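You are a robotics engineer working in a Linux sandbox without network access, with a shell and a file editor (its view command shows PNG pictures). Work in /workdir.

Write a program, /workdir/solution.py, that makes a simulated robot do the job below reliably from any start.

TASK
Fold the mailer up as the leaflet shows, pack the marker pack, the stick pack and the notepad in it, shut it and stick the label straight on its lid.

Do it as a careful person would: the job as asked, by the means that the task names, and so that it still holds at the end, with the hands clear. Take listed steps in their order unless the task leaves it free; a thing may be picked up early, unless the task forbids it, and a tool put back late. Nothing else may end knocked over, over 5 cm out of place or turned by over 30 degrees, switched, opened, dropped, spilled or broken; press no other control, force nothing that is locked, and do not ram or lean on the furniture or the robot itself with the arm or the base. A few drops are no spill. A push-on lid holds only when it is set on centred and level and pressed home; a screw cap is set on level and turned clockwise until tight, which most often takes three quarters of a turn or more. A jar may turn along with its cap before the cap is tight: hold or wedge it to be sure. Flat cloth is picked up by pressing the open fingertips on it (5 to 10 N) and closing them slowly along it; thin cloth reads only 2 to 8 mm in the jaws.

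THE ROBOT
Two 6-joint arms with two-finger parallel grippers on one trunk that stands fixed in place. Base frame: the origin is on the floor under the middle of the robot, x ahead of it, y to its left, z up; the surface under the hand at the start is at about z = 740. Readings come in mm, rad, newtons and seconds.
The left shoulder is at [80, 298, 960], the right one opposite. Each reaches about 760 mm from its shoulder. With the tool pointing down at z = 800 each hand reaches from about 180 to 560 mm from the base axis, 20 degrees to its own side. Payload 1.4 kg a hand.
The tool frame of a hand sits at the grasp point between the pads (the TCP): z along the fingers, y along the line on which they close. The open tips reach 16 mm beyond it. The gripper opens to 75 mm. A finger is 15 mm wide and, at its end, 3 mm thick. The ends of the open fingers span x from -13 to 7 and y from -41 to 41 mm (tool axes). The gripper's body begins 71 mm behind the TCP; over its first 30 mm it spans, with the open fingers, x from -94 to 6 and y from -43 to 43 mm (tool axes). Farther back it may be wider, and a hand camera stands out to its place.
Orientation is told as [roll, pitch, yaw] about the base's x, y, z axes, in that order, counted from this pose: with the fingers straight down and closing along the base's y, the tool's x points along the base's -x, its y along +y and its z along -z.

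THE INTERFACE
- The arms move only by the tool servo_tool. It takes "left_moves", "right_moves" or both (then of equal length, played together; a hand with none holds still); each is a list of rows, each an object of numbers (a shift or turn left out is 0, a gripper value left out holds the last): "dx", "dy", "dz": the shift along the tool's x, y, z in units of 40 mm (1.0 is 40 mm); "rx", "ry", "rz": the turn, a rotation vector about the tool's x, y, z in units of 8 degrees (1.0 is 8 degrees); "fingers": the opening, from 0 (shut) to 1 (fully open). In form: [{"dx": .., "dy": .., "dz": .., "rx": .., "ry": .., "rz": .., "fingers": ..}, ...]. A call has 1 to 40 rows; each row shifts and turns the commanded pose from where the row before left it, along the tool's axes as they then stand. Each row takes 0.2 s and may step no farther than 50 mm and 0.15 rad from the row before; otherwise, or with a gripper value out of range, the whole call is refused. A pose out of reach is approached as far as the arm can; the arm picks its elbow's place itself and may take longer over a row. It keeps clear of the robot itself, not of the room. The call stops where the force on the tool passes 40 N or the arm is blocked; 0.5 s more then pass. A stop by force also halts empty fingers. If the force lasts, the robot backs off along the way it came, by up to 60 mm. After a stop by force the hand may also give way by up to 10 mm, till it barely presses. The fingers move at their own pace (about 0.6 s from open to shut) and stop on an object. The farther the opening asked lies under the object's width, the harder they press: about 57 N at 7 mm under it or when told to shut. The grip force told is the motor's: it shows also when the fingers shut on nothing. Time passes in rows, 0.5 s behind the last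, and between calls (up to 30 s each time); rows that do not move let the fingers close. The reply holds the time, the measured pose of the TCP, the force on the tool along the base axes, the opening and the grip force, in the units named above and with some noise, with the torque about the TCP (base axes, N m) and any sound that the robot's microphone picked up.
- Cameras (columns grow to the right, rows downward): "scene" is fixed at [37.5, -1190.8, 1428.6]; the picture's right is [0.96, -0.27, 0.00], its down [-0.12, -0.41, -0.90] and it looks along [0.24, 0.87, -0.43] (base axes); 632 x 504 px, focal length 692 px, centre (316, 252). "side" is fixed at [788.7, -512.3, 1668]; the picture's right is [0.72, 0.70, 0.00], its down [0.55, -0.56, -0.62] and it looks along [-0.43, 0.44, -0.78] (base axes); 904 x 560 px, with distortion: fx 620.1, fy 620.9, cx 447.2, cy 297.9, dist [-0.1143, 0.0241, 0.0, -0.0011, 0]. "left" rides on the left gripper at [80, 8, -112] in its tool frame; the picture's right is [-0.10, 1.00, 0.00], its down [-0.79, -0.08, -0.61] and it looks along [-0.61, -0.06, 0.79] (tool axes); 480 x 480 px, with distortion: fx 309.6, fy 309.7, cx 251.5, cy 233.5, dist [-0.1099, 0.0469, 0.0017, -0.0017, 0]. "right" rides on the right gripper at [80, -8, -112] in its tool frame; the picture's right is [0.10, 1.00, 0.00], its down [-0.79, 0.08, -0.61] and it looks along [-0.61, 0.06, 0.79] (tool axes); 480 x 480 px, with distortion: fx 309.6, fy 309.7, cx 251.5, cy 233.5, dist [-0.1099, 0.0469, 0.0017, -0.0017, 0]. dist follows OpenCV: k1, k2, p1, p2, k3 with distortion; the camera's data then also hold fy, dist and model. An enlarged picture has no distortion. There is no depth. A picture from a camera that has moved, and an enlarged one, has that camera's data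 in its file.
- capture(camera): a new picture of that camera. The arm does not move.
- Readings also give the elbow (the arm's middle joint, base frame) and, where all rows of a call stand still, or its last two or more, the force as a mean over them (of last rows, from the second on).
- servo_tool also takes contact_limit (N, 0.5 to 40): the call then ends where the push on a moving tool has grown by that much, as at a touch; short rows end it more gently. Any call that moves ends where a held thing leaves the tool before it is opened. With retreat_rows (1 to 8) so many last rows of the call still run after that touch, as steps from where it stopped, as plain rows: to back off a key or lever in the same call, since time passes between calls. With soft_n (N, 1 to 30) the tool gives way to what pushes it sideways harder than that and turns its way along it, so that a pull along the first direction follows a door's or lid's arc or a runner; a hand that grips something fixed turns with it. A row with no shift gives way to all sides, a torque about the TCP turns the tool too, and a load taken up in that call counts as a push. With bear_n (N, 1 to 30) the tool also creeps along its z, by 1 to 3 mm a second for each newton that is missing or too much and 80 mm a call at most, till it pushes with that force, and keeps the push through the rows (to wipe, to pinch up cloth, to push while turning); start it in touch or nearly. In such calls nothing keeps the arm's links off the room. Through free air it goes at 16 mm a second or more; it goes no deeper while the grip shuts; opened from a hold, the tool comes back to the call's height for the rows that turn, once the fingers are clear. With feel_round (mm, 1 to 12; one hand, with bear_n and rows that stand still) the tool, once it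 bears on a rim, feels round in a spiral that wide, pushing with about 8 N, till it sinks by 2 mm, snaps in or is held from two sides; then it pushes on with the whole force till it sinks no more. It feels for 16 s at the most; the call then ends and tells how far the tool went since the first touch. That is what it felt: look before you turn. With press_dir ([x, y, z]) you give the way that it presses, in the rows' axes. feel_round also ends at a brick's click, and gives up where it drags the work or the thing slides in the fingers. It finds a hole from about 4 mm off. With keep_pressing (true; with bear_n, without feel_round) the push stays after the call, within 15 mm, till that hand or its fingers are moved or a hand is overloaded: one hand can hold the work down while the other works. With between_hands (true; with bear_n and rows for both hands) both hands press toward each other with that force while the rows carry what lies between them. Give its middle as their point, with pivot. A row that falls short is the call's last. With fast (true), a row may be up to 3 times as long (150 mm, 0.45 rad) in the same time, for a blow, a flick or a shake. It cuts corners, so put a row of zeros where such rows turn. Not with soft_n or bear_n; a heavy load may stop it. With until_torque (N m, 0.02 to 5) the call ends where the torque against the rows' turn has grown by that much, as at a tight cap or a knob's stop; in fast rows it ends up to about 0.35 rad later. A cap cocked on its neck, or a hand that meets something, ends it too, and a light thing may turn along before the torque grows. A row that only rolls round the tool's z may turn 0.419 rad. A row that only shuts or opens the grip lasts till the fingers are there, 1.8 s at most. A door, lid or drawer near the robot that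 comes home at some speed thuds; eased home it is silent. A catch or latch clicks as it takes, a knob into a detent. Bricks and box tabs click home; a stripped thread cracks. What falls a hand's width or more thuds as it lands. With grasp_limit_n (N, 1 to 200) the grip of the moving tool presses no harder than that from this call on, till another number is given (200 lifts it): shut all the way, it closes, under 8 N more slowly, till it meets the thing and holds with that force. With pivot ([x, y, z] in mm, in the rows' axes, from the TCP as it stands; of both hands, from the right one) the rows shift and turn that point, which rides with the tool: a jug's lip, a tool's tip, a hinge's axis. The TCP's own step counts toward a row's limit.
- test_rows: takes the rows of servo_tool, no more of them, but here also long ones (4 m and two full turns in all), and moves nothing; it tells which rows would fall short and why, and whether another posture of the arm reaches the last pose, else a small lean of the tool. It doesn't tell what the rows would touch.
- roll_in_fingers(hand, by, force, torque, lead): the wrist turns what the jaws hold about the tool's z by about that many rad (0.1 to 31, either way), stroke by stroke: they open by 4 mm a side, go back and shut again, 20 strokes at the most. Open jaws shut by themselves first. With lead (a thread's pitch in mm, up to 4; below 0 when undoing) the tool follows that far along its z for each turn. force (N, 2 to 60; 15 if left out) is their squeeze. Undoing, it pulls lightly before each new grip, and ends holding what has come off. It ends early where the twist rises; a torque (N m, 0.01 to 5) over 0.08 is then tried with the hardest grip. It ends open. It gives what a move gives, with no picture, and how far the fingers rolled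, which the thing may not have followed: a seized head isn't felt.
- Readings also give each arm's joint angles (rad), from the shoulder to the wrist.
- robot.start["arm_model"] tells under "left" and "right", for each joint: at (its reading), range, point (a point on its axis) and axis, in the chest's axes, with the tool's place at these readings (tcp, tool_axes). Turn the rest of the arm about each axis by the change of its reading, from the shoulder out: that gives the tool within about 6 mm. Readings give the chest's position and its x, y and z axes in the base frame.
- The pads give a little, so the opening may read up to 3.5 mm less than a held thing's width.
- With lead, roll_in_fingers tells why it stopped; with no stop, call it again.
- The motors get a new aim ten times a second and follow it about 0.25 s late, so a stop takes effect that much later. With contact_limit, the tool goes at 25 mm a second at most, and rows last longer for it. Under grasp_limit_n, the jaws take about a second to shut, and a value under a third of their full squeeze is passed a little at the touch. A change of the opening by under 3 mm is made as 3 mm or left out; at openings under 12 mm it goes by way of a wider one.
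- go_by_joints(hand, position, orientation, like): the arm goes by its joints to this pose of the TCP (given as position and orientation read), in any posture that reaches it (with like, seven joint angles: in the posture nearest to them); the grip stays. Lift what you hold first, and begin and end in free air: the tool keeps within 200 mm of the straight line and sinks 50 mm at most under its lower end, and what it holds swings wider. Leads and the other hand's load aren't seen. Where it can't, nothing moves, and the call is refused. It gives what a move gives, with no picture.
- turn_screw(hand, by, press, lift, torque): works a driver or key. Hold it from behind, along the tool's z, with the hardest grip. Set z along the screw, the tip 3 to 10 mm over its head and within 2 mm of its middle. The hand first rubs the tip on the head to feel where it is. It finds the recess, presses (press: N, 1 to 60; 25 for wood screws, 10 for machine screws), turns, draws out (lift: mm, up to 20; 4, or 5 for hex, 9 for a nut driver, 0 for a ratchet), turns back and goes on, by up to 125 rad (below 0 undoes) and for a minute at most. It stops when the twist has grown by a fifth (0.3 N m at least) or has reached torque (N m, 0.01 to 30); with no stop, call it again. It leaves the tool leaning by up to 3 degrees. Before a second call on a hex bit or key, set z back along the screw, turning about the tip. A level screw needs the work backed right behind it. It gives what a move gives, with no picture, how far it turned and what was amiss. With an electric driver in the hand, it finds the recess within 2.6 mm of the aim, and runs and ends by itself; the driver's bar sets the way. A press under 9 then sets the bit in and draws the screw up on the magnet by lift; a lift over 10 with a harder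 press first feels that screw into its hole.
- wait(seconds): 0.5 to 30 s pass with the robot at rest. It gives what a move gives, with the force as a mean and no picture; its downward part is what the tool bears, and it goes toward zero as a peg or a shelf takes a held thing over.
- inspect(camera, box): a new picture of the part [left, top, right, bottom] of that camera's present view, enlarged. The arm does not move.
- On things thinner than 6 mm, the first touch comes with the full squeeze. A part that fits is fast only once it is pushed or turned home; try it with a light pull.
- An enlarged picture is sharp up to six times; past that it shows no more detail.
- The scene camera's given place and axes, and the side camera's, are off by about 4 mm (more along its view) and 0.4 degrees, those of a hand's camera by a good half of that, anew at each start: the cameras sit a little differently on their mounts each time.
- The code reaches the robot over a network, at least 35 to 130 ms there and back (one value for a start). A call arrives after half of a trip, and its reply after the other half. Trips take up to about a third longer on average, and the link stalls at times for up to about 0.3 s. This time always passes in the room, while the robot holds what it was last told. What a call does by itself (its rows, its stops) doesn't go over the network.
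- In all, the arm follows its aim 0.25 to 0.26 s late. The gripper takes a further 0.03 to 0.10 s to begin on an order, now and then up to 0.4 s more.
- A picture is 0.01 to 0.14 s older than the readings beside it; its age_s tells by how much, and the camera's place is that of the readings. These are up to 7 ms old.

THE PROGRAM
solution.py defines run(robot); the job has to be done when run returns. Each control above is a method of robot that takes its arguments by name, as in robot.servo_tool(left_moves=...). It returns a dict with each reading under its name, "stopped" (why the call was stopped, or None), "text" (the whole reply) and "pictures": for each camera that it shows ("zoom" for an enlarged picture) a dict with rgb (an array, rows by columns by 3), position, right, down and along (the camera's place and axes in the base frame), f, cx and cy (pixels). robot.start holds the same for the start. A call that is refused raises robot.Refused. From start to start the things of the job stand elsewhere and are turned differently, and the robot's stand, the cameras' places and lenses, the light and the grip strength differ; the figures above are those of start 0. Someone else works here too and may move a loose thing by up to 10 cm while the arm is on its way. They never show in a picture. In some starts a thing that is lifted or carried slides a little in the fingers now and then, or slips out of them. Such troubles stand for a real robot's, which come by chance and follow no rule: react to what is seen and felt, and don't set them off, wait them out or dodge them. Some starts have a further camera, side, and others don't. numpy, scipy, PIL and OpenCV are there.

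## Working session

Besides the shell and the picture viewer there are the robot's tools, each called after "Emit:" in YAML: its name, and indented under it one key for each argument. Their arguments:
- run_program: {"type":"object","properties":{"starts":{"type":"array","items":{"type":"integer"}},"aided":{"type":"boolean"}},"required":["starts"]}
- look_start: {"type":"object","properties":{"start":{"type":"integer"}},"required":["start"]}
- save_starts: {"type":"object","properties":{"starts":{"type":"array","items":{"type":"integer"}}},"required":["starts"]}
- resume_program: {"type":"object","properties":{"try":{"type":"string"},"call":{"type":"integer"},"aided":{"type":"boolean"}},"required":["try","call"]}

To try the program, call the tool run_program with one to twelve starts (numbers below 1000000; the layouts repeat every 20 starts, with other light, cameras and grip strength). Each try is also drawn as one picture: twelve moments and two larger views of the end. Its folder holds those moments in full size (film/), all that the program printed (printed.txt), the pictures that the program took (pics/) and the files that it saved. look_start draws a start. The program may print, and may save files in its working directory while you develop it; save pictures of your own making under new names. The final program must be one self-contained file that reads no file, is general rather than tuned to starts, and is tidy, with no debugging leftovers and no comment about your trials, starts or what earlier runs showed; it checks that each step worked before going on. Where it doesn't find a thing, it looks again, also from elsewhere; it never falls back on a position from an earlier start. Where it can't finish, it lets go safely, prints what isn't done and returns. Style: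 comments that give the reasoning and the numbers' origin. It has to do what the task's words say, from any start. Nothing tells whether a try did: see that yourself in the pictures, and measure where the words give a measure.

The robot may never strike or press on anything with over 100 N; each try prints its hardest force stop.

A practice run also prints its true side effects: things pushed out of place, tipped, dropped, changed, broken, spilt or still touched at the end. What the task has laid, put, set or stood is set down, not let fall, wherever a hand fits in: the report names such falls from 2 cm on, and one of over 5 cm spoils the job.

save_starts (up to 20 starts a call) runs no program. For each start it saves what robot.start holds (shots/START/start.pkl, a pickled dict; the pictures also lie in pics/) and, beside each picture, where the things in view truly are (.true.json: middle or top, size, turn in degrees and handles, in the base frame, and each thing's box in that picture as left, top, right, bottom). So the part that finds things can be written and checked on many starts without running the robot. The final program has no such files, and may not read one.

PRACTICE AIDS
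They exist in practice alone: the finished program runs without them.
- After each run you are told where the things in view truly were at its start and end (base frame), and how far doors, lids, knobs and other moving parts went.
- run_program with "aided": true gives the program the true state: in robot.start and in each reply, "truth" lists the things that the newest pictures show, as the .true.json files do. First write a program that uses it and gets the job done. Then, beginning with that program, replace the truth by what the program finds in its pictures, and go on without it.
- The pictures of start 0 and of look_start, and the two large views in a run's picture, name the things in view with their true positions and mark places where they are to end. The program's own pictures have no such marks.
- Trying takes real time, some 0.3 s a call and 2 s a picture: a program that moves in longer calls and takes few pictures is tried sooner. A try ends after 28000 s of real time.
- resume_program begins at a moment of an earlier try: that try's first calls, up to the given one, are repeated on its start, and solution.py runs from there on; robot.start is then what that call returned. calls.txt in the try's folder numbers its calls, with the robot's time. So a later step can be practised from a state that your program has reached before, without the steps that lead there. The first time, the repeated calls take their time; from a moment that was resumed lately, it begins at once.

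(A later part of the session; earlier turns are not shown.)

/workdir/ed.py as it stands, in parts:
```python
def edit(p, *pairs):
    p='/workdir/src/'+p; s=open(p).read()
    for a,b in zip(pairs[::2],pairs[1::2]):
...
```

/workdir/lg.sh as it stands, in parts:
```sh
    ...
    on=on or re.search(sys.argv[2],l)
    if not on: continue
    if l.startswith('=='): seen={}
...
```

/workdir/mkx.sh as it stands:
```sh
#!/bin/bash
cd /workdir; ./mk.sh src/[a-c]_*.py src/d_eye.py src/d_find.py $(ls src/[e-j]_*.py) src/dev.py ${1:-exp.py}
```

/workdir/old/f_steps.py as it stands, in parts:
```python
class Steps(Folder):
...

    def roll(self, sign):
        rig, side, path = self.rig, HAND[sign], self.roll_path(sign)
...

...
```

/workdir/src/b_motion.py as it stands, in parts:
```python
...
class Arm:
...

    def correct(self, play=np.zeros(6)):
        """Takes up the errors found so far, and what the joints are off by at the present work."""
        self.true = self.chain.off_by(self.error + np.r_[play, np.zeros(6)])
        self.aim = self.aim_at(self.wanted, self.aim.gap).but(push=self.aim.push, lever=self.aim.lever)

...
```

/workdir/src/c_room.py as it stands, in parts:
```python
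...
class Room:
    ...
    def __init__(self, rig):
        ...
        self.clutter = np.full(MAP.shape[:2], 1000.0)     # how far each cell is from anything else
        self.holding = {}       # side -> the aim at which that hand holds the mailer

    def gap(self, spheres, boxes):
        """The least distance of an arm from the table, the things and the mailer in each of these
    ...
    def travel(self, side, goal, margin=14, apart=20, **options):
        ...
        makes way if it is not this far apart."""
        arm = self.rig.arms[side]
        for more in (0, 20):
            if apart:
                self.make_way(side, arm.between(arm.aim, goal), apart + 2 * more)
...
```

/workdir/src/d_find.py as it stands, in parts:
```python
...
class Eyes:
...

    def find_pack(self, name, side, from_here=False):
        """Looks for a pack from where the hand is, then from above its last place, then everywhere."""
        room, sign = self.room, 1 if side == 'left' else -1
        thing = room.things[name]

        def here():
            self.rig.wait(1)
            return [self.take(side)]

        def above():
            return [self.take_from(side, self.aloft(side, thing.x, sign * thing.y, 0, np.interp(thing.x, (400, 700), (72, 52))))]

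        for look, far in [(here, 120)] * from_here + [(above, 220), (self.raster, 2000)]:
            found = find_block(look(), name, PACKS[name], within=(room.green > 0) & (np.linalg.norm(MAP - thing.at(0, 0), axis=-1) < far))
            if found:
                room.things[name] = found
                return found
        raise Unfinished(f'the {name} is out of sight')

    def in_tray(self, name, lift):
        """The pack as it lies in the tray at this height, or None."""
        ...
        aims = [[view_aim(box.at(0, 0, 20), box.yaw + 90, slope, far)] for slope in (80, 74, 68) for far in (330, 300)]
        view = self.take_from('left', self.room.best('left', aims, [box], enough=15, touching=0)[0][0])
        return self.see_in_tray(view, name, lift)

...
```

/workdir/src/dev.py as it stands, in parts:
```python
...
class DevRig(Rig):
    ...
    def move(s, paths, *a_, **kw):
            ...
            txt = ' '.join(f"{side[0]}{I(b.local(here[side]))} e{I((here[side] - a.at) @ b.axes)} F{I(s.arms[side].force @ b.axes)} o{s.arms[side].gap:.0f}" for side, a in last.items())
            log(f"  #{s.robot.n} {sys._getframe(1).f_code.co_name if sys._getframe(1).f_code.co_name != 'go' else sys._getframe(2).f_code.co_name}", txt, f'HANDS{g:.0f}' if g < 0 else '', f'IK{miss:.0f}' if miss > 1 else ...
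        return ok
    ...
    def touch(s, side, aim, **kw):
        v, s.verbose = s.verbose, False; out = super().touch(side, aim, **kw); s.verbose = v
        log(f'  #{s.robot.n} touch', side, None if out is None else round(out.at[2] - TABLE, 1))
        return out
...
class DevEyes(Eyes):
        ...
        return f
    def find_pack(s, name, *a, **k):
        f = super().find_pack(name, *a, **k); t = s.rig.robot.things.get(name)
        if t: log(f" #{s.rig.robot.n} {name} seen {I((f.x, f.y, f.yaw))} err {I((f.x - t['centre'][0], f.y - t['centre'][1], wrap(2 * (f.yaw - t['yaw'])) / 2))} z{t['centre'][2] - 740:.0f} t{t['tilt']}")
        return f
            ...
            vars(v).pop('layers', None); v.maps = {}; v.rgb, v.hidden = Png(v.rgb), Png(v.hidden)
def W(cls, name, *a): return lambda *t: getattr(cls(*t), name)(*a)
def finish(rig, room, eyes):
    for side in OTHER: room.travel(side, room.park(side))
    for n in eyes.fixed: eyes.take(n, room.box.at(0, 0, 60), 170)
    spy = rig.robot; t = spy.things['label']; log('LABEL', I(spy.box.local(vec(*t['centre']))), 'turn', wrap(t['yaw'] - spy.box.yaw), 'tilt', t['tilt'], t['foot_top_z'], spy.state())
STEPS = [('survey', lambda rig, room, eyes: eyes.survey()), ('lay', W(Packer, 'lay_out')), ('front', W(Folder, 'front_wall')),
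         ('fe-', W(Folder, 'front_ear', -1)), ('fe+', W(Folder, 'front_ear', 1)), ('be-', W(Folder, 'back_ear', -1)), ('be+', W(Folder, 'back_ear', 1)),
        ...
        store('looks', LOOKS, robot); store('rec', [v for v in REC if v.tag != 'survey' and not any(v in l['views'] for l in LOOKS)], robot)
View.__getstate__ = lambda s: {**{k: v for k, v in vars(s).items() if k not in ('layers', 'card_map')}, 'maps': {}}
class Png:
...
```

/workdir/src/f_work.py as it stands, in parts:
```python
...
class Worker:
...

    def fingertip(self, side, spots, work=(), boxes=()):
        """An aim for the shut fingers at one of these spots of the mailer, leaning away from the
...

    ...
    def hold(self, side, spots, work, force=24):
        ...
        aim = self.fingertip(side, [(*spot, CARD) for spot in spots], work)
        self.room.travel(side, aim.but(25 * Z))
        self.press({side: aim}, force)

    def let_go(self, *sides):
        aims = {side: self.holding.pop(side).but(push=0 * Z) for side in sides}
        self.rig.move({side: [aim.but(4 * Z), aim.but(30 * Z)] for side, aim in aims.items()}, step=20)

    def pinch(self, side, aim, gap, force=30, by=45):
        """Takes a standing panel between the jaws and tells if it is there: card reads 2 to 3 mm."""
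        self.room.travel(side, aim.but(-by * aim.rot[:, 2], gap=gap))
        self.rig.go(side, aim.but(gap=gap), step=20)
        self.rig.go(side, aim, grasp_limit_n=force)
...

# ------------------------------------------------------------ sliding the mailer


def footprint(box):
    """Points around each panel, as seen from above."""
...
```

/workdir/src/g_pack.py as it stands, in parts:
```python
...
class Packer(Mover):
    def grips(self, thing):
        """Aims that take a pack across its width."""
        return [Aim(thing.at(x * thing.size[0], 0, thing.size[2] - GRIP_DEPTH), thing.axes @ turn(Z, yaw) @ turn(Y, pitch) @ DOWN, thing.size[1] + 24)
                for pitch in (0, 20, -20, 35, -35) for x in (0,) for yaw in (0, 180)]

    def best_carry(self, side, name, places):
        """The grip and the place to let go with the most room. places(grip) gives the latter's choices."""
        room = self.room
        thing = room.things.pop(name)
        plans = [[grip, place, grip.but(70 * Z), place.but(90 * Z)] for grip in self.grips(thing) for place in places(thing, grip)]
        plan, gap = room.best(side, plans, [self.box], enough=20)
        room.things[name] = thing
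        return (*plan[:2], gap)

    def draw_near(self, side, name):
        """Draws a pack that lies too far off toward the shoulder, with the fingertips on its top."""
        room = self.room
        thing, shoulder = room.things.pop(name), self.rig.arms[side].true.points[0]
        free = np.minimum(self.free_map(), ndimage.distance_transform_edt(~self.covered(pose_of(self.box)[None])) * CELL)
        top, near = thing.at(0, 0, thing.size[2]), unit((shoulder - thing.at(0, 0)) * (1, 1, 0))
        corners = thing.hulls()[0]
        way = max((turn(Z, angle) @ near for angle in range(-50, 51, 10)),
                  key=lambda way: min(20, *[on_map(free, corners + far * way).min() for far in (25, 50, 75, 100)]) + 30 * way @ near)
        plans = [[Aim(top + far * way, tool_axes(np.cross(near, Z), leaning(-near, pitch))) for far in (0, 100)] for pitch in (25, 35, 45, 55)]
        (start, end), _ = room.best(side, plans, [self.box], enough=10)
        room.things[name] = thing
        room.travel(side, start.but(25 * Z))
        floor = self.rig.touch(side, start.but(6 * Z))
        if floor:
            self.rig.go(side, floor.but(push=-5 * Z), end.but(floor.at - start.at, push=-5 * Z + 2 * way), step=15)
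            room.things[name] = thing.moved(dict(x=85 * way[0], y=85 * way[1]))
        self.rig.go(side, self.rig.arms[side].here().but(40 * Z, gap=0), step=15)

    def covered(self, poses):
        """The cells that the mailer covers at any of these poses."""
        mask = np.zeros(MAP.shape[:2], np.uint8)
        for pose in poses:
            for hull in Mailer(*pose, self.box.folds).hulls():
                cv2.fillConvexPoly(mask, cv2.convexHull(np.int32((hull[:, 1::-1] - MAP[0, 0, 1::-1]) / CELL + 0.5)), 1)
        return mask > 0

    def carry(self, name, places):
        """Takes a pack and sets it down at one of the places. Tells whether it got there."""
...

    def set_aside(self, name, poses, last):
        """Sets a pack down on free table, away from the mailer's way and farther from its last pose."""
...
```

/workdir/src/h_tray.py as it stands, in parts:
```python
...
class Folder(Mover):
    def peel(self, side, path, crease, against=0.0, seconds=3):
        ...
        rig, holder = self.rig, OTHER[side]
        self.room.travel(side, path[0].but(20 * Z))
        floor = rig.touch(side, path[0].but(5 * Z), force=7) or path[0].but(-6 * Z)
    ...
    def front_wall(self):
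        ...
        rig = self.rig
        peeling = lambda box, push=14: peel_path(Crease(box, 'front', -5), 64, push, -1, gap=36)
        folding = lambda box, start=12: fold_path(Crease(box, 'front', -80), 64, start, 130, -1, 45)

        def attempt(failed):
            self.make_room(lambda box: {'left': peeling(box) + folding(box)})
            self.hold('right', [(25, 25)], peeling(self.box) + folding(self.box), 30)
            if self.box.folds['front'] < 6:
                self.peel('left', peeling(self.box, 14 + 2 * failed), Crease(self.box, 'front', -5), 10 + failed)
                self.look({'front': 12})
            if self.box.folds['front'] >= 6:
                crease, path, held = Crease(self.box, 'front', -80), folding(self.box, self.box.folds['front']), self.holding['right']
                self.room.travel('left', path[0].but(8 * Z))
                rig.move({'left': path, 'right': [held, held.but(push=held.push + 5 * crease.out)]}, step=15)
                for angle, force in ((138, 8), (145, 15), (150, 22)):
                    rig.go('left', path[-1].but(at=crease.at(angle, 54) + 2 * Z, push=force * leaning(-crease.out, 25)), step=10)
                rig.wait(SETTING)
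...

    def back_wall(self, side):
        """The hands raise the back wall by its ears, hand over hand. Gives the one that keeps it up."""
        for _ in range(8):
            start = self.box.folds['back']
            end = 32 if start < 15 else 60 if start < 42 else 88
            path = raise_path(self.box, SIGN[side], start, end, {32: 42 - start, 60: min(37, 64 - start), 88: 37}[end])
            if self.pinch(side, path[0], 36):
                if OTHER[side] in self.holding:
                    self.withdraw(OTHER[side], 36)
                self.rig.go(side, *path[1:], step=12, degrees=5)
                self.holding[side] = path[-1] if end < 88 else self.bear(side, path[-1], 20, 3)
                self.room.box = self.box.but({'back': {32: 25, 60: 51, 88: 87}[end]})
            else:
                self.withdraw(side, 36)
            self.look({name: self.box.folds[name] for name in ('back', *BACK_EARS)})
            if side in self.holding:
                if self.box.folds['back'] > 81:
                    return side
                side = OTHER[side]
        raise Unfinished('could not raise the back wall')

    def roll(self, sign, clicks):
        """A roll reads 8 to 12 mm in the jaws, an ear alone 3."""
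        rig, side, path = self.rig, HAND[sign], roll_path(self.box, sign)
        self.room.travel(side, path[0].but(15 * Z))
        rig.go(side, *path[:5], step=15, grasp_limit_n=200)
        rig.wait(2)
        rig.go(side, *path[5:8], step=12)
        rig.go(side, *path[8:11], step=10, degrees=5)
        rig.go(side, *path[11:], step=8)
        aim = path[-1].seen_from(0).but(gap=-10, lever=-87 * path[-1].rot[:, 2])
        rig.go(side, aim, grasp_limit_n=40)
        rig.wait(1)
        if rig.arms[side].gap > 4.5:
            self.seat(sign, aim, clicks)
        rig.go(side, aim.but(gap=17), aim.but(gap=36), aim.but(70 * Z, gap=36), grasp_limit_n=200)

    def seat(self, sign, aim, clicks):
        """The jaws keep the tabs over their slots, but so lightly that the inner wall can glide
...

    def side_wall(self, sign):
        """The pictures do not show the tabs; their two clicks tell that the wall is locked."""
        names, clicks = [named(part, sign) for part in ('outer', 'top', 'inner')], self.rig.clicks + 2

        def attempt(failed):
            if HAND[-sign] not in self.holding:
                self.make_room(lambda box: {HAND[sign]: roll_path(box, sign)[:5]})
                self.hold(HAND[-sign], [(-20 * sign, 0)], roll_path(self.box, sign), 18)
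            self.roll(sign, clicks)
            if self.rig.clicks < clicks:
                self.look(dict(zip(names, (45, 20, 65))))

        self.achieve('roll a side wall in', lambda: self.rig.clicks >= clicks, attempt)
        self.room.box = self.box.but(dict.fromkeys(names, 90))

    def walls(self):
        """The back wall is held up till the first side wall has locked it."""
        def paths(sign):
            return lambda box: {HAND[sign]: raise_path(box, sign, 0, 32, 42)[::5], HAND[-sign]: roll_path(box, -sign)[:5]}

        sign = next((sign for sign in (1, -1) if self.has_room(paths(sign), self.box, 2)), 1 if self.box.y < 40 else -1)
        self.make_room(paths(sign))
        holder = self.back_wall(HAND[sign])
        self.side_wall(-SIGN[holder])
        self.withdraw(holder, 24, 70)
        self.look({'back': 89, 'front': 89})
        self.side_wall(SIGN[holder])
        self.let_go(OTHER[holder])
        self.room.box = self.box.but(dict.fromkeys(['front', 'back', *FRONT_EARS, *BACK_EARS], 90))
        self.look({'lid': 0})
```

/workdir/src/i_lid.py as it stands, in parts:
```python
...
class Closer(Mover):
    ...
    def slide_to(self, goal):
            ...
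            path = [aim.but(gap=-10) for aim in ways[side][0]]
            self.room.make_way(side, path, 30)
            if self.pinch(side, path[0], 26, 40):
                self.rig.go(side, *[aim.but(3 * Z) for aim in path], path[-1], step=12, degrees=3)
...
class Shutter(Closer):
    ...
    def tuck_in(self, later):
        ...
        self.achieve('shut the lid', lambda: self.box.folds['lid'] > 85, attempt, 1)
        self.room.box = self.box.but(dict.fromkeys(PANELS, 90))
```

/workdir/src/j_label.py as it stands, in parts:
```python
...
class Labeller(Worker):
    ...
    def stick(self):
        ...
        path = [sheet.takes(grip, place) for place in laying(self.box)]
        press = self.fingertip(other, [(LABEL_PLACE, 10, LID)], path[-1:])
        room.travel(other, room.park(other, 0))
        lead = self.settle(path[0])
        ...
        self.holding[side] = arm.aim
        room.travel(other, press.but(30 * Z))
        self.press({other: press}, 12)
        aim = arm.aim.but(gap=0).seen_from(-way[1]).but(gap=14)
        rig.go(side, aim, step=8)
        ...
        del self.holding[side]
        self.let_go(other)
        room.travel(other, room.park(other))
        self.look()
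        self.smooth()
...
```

```bash
cd /workdir && python3 - <<'E'
exec(open('ed.py').read())
edit('b_motion.py','''    def correct(self, play=np.zeros(6)):
        """Takes up the errors found so far, and what the joints are off by at the present work."""
        self.true = self.chain.off_by(self.error + np.r_[play, np.zeros(6)])''','''    def correct(self):
        """Takes up the errors found so far."""
        self.true = self.chain.off_by(self.error)''')
edit('c_room.py','''        arm = self.rig.arms[side]
        for more in (0, 20):''','''        arm = self.rig.arms[side]
        arm.correct()
        for more in (0, 20):''','''        self.holding = {}       # side -> the aim at which that hand holds the mailer
''','''        self.holding = {}       # side -> the aim at which that hand holds the mailer
        self.tabs = {-1: 0, 1: 0}       # how many have clicked home on each side
''')
between('f_work.py','    def fingertip(self','    def let_go(','''    def reach(self, side, aim, **options):
        """Takes a hand to where its work begins, and the other one, if idle, out of the way."""
        if self.room.clearance(side, [aim], touching=0) < -12 and self.rig.arms[side].reaches([aim]):
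            raise Unfinished(f'the {side} hand has no room')
        if not self.room.travel(side, aim, apart=120, **options):
            raise Unfinished(f'the {side} hand was held up')

    def fingertip(self, side, tracks, work=(), push=-20 * Z, leans=(20, 38)):
        """Aims for the shut fingers along one of these lists of points, the earlier the better, leaning
        away from the aims `work` of the other hand; and the room that they have."""
        other = self.rig.arms[OTHER[side]].sweep(work)

        def aims(index, lean, way, camera):
            return [Aim(point, turn(vec(sin(way), -cos(way), 0), lean) @ turn(Z, camera) @ DOWN) for point in tracks[index]]

        @functools.cache
        def room(choice):
            return self.room.clearance(side, [aim.but(push=push) for aim in aims(*choice)], [self.box], other)

        def worth(choice):      # 25 mm are room enough; an upright hand presses more steadily
            return min(room(choice), 25) - abs(choice[1]) / 10 - 6 * choice[0]

        ways = [(0, 0), *itertools.product(leans, range(0, 360, 45))]
        choice = max(((index, *way, camera) for index in range(len(tracks)) for way in ways for camera in range(-90, 91, 45)), key=worth)
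        for _ in range(2):
            index, lean, way, camera = choice
            choice = max(((index, lean + a, way + b, camera + c) for a in (0, -6, 6) for b in (0, -16, 16) for c in (0, -16, 16)), key=worth)
        return aims(*choice), room(choice)

    def hold(self, side, spots, work, force=24, brace=0 * Z):
        """Presses the flat card on the table, where the hand has room to push sideways by `brace` too."""
        (aim,), _ = self.fingertip(side, [[self.box.at(*spot, CARD)] for spot in spots], work, brace - force * Z)
        self.reach(side, aim.but(25 * Z))
        self.press({side: aim}, force)

''')
edit('f_work.py','''        self.room.travel(side, aim.but(-by * aim.rot[:, 2], gap=gap))
''','''        self.reach(side, aim.but(-by * aim.rot[:, 2], gap=gap))
''','''

# ------------------------------------------------------------ sliding the mailer
''','''
    def stand_clear(self):
        """Lets go of everything, and takes both hands out to their sides."""
        for side in list(self.holding):
            self.withdraw(side, max(26, self.rig.arms[side].aim.gap))
        for side in [*OTHER, 'left']:       # the right one may have stood in the left one's way
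            if np.linalg.norm(self.rig.arms[side].here().at - self.room.park(side).at) > 30:
                self.room.travel(side, self.room.park(side), apart=0)


# ------------------------------------------------------------ sliding the mailer
''','''            self.room.travel(side, aim.but(25 * Z))
        self.press(firsts''','''            if not self.room.travel(side, aim.but(25 * Z)):
                raise Unfinished(f'the {side} hand was held up')
        self.press(firsts''')
s=open('src/h_tray.py').read().replace('self.room.travel(side, path[0]','self.reach(side, path[0]').replace("self.room.travel('left', path[0]","self.reach('left', path[0]"); open('src/h_tray.py','w').write(s)
s=open('src/i_lid.py').read().replace('self.room.travel(side, path[0]','self.reach(side, path[0]').replace("            self.room.make_way(side, path, 30)\n",""); open('src/i_lid.py','w').write(s)
edit('h_tray.py','''peeling = lambda box, push=14:''','''peeling = lambda box, push=15:''',
'''self.hold('right', [(25, 25)], peeling(self.box) + folding(self.box), 30)''',
'''self.hold('right', [(25, 25)], peeling(self.box, 15 + 1.5 * failed) + folding(self.box), 30, (10 + failed) * -self.box.axes[:, 1])''',
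'''peeling(self.box, 14 + 2 * failed), Crease''','''peeling(self.box, 15 + 1.5 * failed), Crease''')
between('h_tray.py','    def back_wall(self','    def roll(self','''    def back_wall(self, side):
        """The hands raise the back wall by its ears, hand over hand; it lags 7 degrees behind each stroke
        but the last. Gives the hand that keeps it up."""
        for _ in range(8):
            start = self.box.folds['back']
            last = 42 if start < 15 else 37
            ends = [min(88, start + last - first) for first in range(10 if start < 15 else 0, 25, 3)]
            path, end = max(((raise_path(self.box, SIGN[side], start, end, last), end) for end in ends),
                            key=lambda own: self.rig.arms[side].reaches(own[0]))
            if self.pinch(side, path[0], 36):
                if OTHER[side] in self.holding:
                    self.withdraw(OTHER[side], 36)
                    self.room.make_way(side, path, 40)
                self.rig.go(side, *path[1:], step=12, degrees=5)
                self.holding[side] = path[-1] if end < 88 else self.bear(side, path[-1], 20, 3)
                self.room.box = self.box.but({'back': end - 7 if end < 88 else 87})
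            else:
                self.withdraw(side, 36)
            self.look({name: self.box.folds[name] for name in ('back', *BACK_EARS)})
            if side in self.holding:
                if end == 88 and self.box.folds['back'] > 81:
                    return side
                side = OTHER[side]
        raise Unfinished('could not raise the back wall')

    def lead(self, side, goal):
        """The hand that holds an ear takes the mailer to the goal."""
        held = self.holding[side].but(push=-3 * Z)
        aim = held.but(at=goal.at(*self.box.local(held.at)), rot=goal.axes @ self.box.axes.T @ held.rot)
        self.room.make_way(side, [held, aim], 120)
        self.rig.go(side, held, aim, step=12, degrees=3)
        self.room.box, self.holding[side] = goal, self.bear(side, aim, 20, 3)
        self.look({'back': self.box.folds['back']})

''')
edit('h_tray.py','def roll(self, sign, clicks):','def roll(self, sign):','''        rig, side, path = self.rig, HAND[sign], roll_path(self.box, sign)
''','''        rig, side, path, clicks = self.rig, HAND[sign], roll_path(self.box, sign), self.rig.clicks
''','''            self.seat(sign, aim, clicks)
''','''            self.seat(sign, aim, clicks + 2 - self.room.tabs[sign])
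''','''aim.but(70 * Z, gap=36), grasp_limit_n=200)
''','''aim.but(70 * Z, gap=36), grasp_limit_n=200)
        self.room.tabs[sign] += rig.clicks - clicks
''')
between('h_tray.py','    def side_wall(self',None,'''    def side_wall(self, sign):
        """The pictures do not show the tabs; their two clicks tell that the wall is locked."""
        names, locked = [named(part, sign) for part in ('outer', 'top', 'inner')], lambda: self.room.tabs[sign] > 1

        def attempt(failed):
            if HAND[-sign] not in self.holding:
                self.make_room(lambda box: {HAND[sign]: roll_path(box, sign)[:5]})
                self.hold(HAND[-sign], [(-20 * sign, 0)], roll_path(self.box, sign), 18)
            self.roll(sign)
            if not locked():
                self.look(dict(zip(names, (45, 20, 65))))

        self.achieve('roll a side wall in', locked, attempt, 3)
        self.room.box = self.box.but(dict.fromkeys(names, 90))

    def walls(self):
        """The back wall is held up till the first side wall has locked it."""
        def paths(sign, start, end, last):
            return lambda box: {HAND[sign]: raise_path(box, sign, start, end, last)[::5], HAND[-sign]: roll_path(box, -sign)[:5]}

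        if max(self.room.tabs.values()) < 2:
            sign = next((sign for sign in (1, -1) if self.has_room(paths(sign, 0, 32, 42), self.box, 2)), 1 if self.box.y < 40 else -1)
            self.make_room(paths(sign, 0, 32, 42))
            holder = self.back_wall(HAND[sign])
            rolling = paths(SIGN[holder], 88, 88, 37)
            if not self.has_room(rolling, self.box, 2):
                self.lead(holder, self.place_for(rolling))
            self.side_wall(-SIGN[holder])
            self.withdraw(holder, 24, 70)
            self.look({'back': 89, 'front': 89})
        self.side_wall(min(HAND, key=self.room.tabs.get))
        self.let_go(*list(self.holding))
        self.room.box = self.box.but(dict.fromkeys(['front', 'back', *FRONT_EARS, *BACK_EARS], 90))
        self.look({'lid': 0})
''')
between('g_pack.py','    def grips(self','    def covered(self','''    def grips(self, thing):
        """Aims that take a pack across its width."""
        return [Aim(thing.at(0, 0, thing.size[2] - GRIP_DEPTH), thing.axes @ turn(Z, yaw) @ turn(Y, pitch) @ DOWN, self.opening(thing))
                for pitch in (0, 20, -20, 35, -35) for yaw in (0, 180)]

    def opening(self, thing):
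        """As wide as the neighbours let the jaws open around a pack."""
        beside = [thing.at(x, y * way, 0) for x in (-15, 15) for y in (30, 38, 46) for way in (-1, 1)]
        crowded = any(own is not thing and own.flat_gap(np.array(beside)).min() < 4 for own in self.room.things.values())
        return thing.size[1] + 18 if crowded else 75

    def best_carry(self, side, name, places):
        """The grip and the place to let go with the most room, or None where no grip has any.
        places(thing, grip) gives the choices for the latter."""
        room = self.room
        thing = room.things.pop(name)
        grips = [grip for grip in self.grips(thing) if room.clearance(side, [grip, grip.but(70 * Z)], [self.box]) > 5]
        plans = [[grip, place, place.but(90 * Z)] for grip in grips for place in places(thing, grip)]
        plan, gap = room.best(side, plans, [self.box], enough=20) if plans else (None, -np.inf)
        room.things[name] = thing
        return plan[:2] if gap > -15 else None

    def nudge(self, side, name):
        """Slides a pack that the jaws cannot get at toward easy reach, with the fingertips on its top."""
        room = self.room
        thing = room.things.pop(name)
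        free = np.min([self.free_map(), ndimage.distance_transform_edt(~self.covered(pose_of(self.box)[None])) * CELL, room.green], axis=0)
        top, inward = thing.at(0, 0, thing.size[2]), unit(vec(400 - thing.x, -330 * SIGN[side] - thing.y, 0))
        way = max((turn(Z, angle) @ inward for angle in range(-70, 71, 10)),
                  key=lambda way: min(20, *[on_map(free, thing.hulls()[0] + far * way).min() for far in (25, 50, 75, 90)]) + 30 * way @ inward)
        (start, end), _ = self.fingertip(side, [[top, top + 90 * way]], push=-5 * Z, leans=(20, 38, 52))
        room.things[name] = thing
        self.reach(side, start.but(30 * Z))
        floor = self.rig.touch(side, start.but(12 * Z), 24)
        if floor:
            self.rig.go(side, floor.but(push=-5 * Z), end.but(floor.at - start.at, push=-5 * Z + 2 * way), step=15)
            room.things[name] = thing.moved(dict(x=80 * way[0], y=80 * way[1]))
        self.rig.go(side, self.rig.arms[side].here().but(40 * Z, gap=0), step=15)

''')
between('g_pack.py','    def carry(self','    def set_aside(self','''    def over_pack(self, side, name, places):
        """Brings the hand over a pack, till that is seen to lie where the hand is about to go. Gives the
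        grip and the place."""
        for _ in range(7):
            thing, plan = self.room.things[name], self.best_carry(side, name, places)
            if not plan:
                self.nudge(side, name)
                self.eyes.find_pack(name, side)
                continue
            self.reach(side, plan[0].but(70 * Z))
            seen = self.eyes.find_pack(name, side, from_here=True)
            if np.linalg.norm(seen.at(0, 0) - thing.at(0, 0)) < 25 and abs(wrap(2 * (seen.yaw - thing.yaw))) < 30:
                plan = self.best_carry(side, name, places)
                if plan:
                    return plan
        raise Unfinished(f'could not get at the {name}')

    def carry(self, name, places):
        """Takes a pack and sets it down at one of the places. Tells whether it got there."""
        rig, room = self.rig, self.room
        side = 'left' if room.things[name].y > -60 else 'right'
        arm, (grip, place) = rig.arms[side], self.over_pack(side, name, places)
        self.reach(side, grip.but(35 * Z))
        thing = room.things.pop(name)
        _, width, height = thing.size
        # Far from the blank the hand's height is known to 10 mm only, so the tips feel for the table.
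        floor = rig.touch(side, grip.but(4 * Z), 24)
        taken = (floor or grip.but(-12 * Z)).but((height - GRIP_DEPTH - 2) * Z)
        rig.go(side, taken, step=10)
        rig.go(side, taken.but(gap=-10), grasp_limit_n=12)       # light cartons: no harder than this
        rig.wait(1)
        still_held = lambda: abs(arm.gap - width) < 6
        lattice = [thing.at(x, y, height / 2) for x in np.linspace(-1, 1, 7) * (thing.size[0] / 2 - 8) for y in (10 - width / 2, width / 2 - 10)]
        arm.load = np.c_[(lattice - grip.tcp) @ grip.rot, np.full(14, 14)]
        shut = lambda aim, rise=0: aim.but(rise * Z, gap=-10)
        held = (still_held() and rig.go(side, shut(taken, 35), step=15, carrying=True) and still_held()
                and room.travel(side, shut(place, 90 if place.box else 35), carrying=True, step=25) and still_held())
        if held:
            rig.go(side, shut(place, 16), step=15, carrying=True)
            rig.touch(side, shut(place, 10), 20, 5)
        arm.load, room.things[name], aim = arm.load[:0], thing, arm.aim.but(gap=min(75, max(arm.gap, width) + 7))
        rig.go(side, aim, grasp_limit_n=200)
        rig.go(side, aim.but(-80 * aim.rot[:, 2]), step=20)
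        return held

''')
between('g_pack.py','''        def attempt(failed):
            self.carry(name, places)''',None,'''        def attempt(failed):
            carried = self.carry(name, places)
            self.look()
            if self.eyes.in_tray(name, z):
                del self.room.things[name]
            elif not self.eyes.seek_pack(name, 'left'):
                if not carried:
                    raise Unfinished(f'the {name} is out of sight')
                del self.room.things[name]      # it was let go in the tray and lies nowhere else

        self.achieve(f'pack the {name}', lambda: name not in self.room.things, attempt)
''')
edit('d_find.py','''    def find_pack(self, name, side, from_here=False):
        """Looks for a pack from where the hand is, then from above its last place, then everywhere."""
        room, sign = self.room, 1 if side == 'left' else -1
        thing = room.things[name]
''','''    def find_pack(self, name, side, from_here=False):
        found = self.seek_pack(name, side, from_here)
        if not found:
            raise Unfinished(f'the {name} is out of sight')
        return found

    def seek_pack(self, name, side, from_here=False):
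        """Looks on the table for a pack: from where the hand is, then from above its last place, then everywhere."""
        room, sign = self.room, 1 if side == 'left' else -1
        thing, tray = room.things[name], Block(room.box.x, room.box.y, room.box.yaw, (207, 129, 66))
        table = (room.green > 0) & (tray.flat_gap(MAP) > (5 if min(room.tabs.values()) else -1))
''','''within=(room.green > 0) & (np.linalg''','''within=table & (np.linalg''','''                return found
        raise Unfinished(f'the {name} is out of sight')

    def in_tray''','''                return found
        return None

    def in_tray''','''        view = self.take_from('left', self.room.best(''','''        self.room.travel('right', self.room.park('right'))
        view = self.take_from('left', self.room.best(''')
edit('j_label.py','''        press = self.fingertip(other, [(LABEL_PLACE, 10, LID)], path[-1:])
''','''        (press,), space = self.fingertip(other, [[self.box.at(x, y, LID)] for x, y in ((LABEL_PLACE, 10), (0, 25), (-60, 10))], path[-1:], -12 * Z)
''','''        room.travel(other, press.but(30 * Z))
        self.press({other: press}, 12)
''','''        if space > 0 and room.travel(other, press.but(30 * Z)):
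            self.press({other: press}, 12)
''','''        self.let_go(other)
        room.travel(other, room.park(other))
''','''        self.let_go(*list(self.holding))
        self.stand_clear()
''')
edit('f_work.py','''        aims = {side: self.holding.pop(side).but(push=0 * Z) for side in sides}
        self.rig.move(''','''        aims = {side: self.holding.pop(side).but(push=0 * Z) for side in sides}
        if aims:
            self.rig.move(''')
edit('i_lid.py','dict.fromkeys(PANELS, 90))','dict.fromkeys(list(PANELS)[1:], 90))')
E
cat > src/k_main.py <<'E'


# -------------------------------------------------------------- the whole job

def job(*team):
    """The steps in the leaflet's order. Each of them can be taken up again from where it broke off."""
    folder, packer, closer, shutter, labeller = (kind(*team) for kind in (Folder, Packer, Closer, Shutter, Labeller))
    step = functools.partial
    return {
        'find the things': team[2].survey,
        'lay the blank out': packer.lay_out,
        'raise the front wall': folder.front_wall,
        **{f'turn the {side} front ear in': step(folder.front_ear, sign) for sign, side in HAND.items()},
        **{f'turn the {side} back ear in': step(folder.back_ear, sign) for sign, side in HAND.items()},
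        **{f'lift the {side} side flap': step(folder.side_flap, sign) for sign, side in HAND.items()},
        'raise the back wall and roll the side walls in': folder.walls,
        **{f'pack the {name}': step(packer.pack, name) for name in PACKS},
        **{f'fold the {side} wing': step(closer.wing, sign) for sign, side in HAND.items()},
        'shut the lid': lambda: shutter.tuck_in(labeller.needs(shutter.best_place)),
        'stick the label on': labeller.stick}


def see_through(step, worker, tries=3):
    """Where a step breaks off, the hands let go, the mailer is measured anew, and the step is taken up again."""
    for failed in range(tries):
        try:
            if failed and worker.box:
                worker.look({name: angle for name, angle in worker.box.folds.items() if angle % 90})
            step()
            return True
        except (Unfinished, worker.rig.robot.Refused) as why:
            print('Broke off:', why)
            worker.stand_clear()
    return False


def run(robot):
    rig = Rig(robot)
    room = Room(rig)
    team = rig, room, Eyes(rig, room)
    worker, steps = Worker(*team), job(*team)
    left = list(itertools.dropwhile(lambda name: see_through(steps[name], worker), steps))
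    worker.stand_clear()
    print('Not done: ' + '; '.join(left) if left else 'The mailer is folded, packed, shut and labelled.')
E
python3 - <<'E'
exec(open('/workdir/ed.py').read())
between('dev.py','def W(cls','def finish','')
between('dev.py','STEPS = [','View.__getstate__','''STEPS = 'survey lay front fe- fe+ be- be+ sf- sf+ walls marker stick notepad w- w+ shut label end'.split()
def after(name, last=None): return STEPS[STEPS.index(name) + 1:last and STEPS.index(last) + 1]
def drive(robot, steps, source=None):
    t0 = time.time(); spy = Spy(robot)
    if source:
        rig, room, eyes, old = fetch(source, robot); rig.robot = spy; vars(spy).update(n=old.n, box=old.box, things=old.things); spy.note(robot.start)
        if not hasattr(room, 'tabs'): room.tabs = {s: 2 * (room.box.folds[named('top', s)] > 70) for s in HAND}
    else:
        rig = DevRig(spy); room = rig.room = Room(rig); eyes = DevEyes(rig, room)
    rig.verbose = True; globals()['print'] = lambda *a, _p=__builtins__['print'] if isinstance(__builtins__, dict) else __builtins__.print, **k: _p(*a, **k) if k else log('!!', *a)
    fns = dict(zip(STEPS, [*job(rig, room, eyes).values(), lambda: finish(rig, room, eyes)])); worker = Worker(rig, room, eyes)
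    try:
        for name in steps:
            eyes.tag = name if isinstance(name, str) else 'x'
            if not see_through(fns[name] if isinstance(name, str) else lambda: name(rig, room, eyes), worker): log('UNFINISHED', name); break
            log(f'== {eyes.tag} done, call {spy.n}, {time.time() - t0:.0f}s real, cpu {time.process_time():.0f}, clock {rig.reply["clock"]:.0f}')
            slim(); store('cp_' + eyes.tag, (rig, room, eyes, spy), robot)
    except Exception:
        log('CRASH', traceback.format_exc()[-900:])
    finally:
        store('looks', LOOKS, robot); store('rec', [v for v in REC if v.tag != 'survey' and not any(v in l['views'] for l in LOOKS)], robot)
''')
edit('dev.py','''            log(f"  #{s.robot.n} {sys''','''            log(f"  {'.' if ok and miss <= 1 and 'leant' not in r['text'] and g > -8 else ''}#{s.robot.n} {sys''',
'''        log(f'  #{s.robot.n} touch', side''','''        log(f'  .#{s.robot.n} touch', side''',
'''    def find_pack(s, name, *a, **k):
        f = super().find_pack(name, *a, **k); t = s.rig.robot.things.get(name)
        if t:''','''    def seek_pack(s, name, *a, **k):
        f = super().seek_pack(name, *a, **k); t = s.rig.robot.things.get(name)
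        if not f: log(f' #{s.rig.robot.n} {name} NOT FOUND')
        elif t:''',"    for side in OTHER: room.travel(side, room.park(side))\n","    Worker(rig, room, eyes).stand_clear()\n")
E
sed -i 's/\[e-j\]_/[e-k]_/' mkx.sh vis.py
sed -i 's/    if not on: continue/    if not on or l.startswith("  .") and not __import__("os").environ.get("V"): continue/' lg.sh
cat > exp.py <<'E'
def run(robot):
    drive(robot, STEPS)
E
./mkx.sh
cat > k6.py <<'E'
exec(open('vis.py').read())
rig,room,eyes,spy=fetch('093_start1/cp_lay'); room.tabs={-1:0,1:0}; F=Folder(rig,room,eyes); room.things={}
def test(X_,Y_,yaw,px,spot,push=15):
    room.box=box=Mailer(X_,Y_,yaw); f=-1
    peel=peel_path(Crease(box,'front',px),64,push,f,gap=36); fold=fold_path(Crease(box,'front',-80),64,12,130,f,45)
    return round(max(-99,F.fingertip('right',[[box.at(*spot,CARD)]],peel+fold,-30*Z-10*box.axes[:,1])[1]))
for X_ in (350,385,410,435):
  print(X_,[[test(X_,Y_,yaw,px,spot) for px,spot in ((-5,(25,25)),(-20,(25,25)))] for Y_,yaw in ((15,-90),(15,-105),(15,-76),(150,-96))])
E
time python3 k6.py
```

```text
built
350 [[24, 25], [24, 23], [9, 9], [24, 23]]
385 [[0, 25], [23, 25], [3, 5], [24, 23]]
410 [[1, 25], [24, 25], [-4, 0], [21, 23]]
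435 [[2, 22], [24, 25], [-10, 8], [21, 23]]
real	0m48.271s
user	0m43.094s
sys	0m5.303s
```

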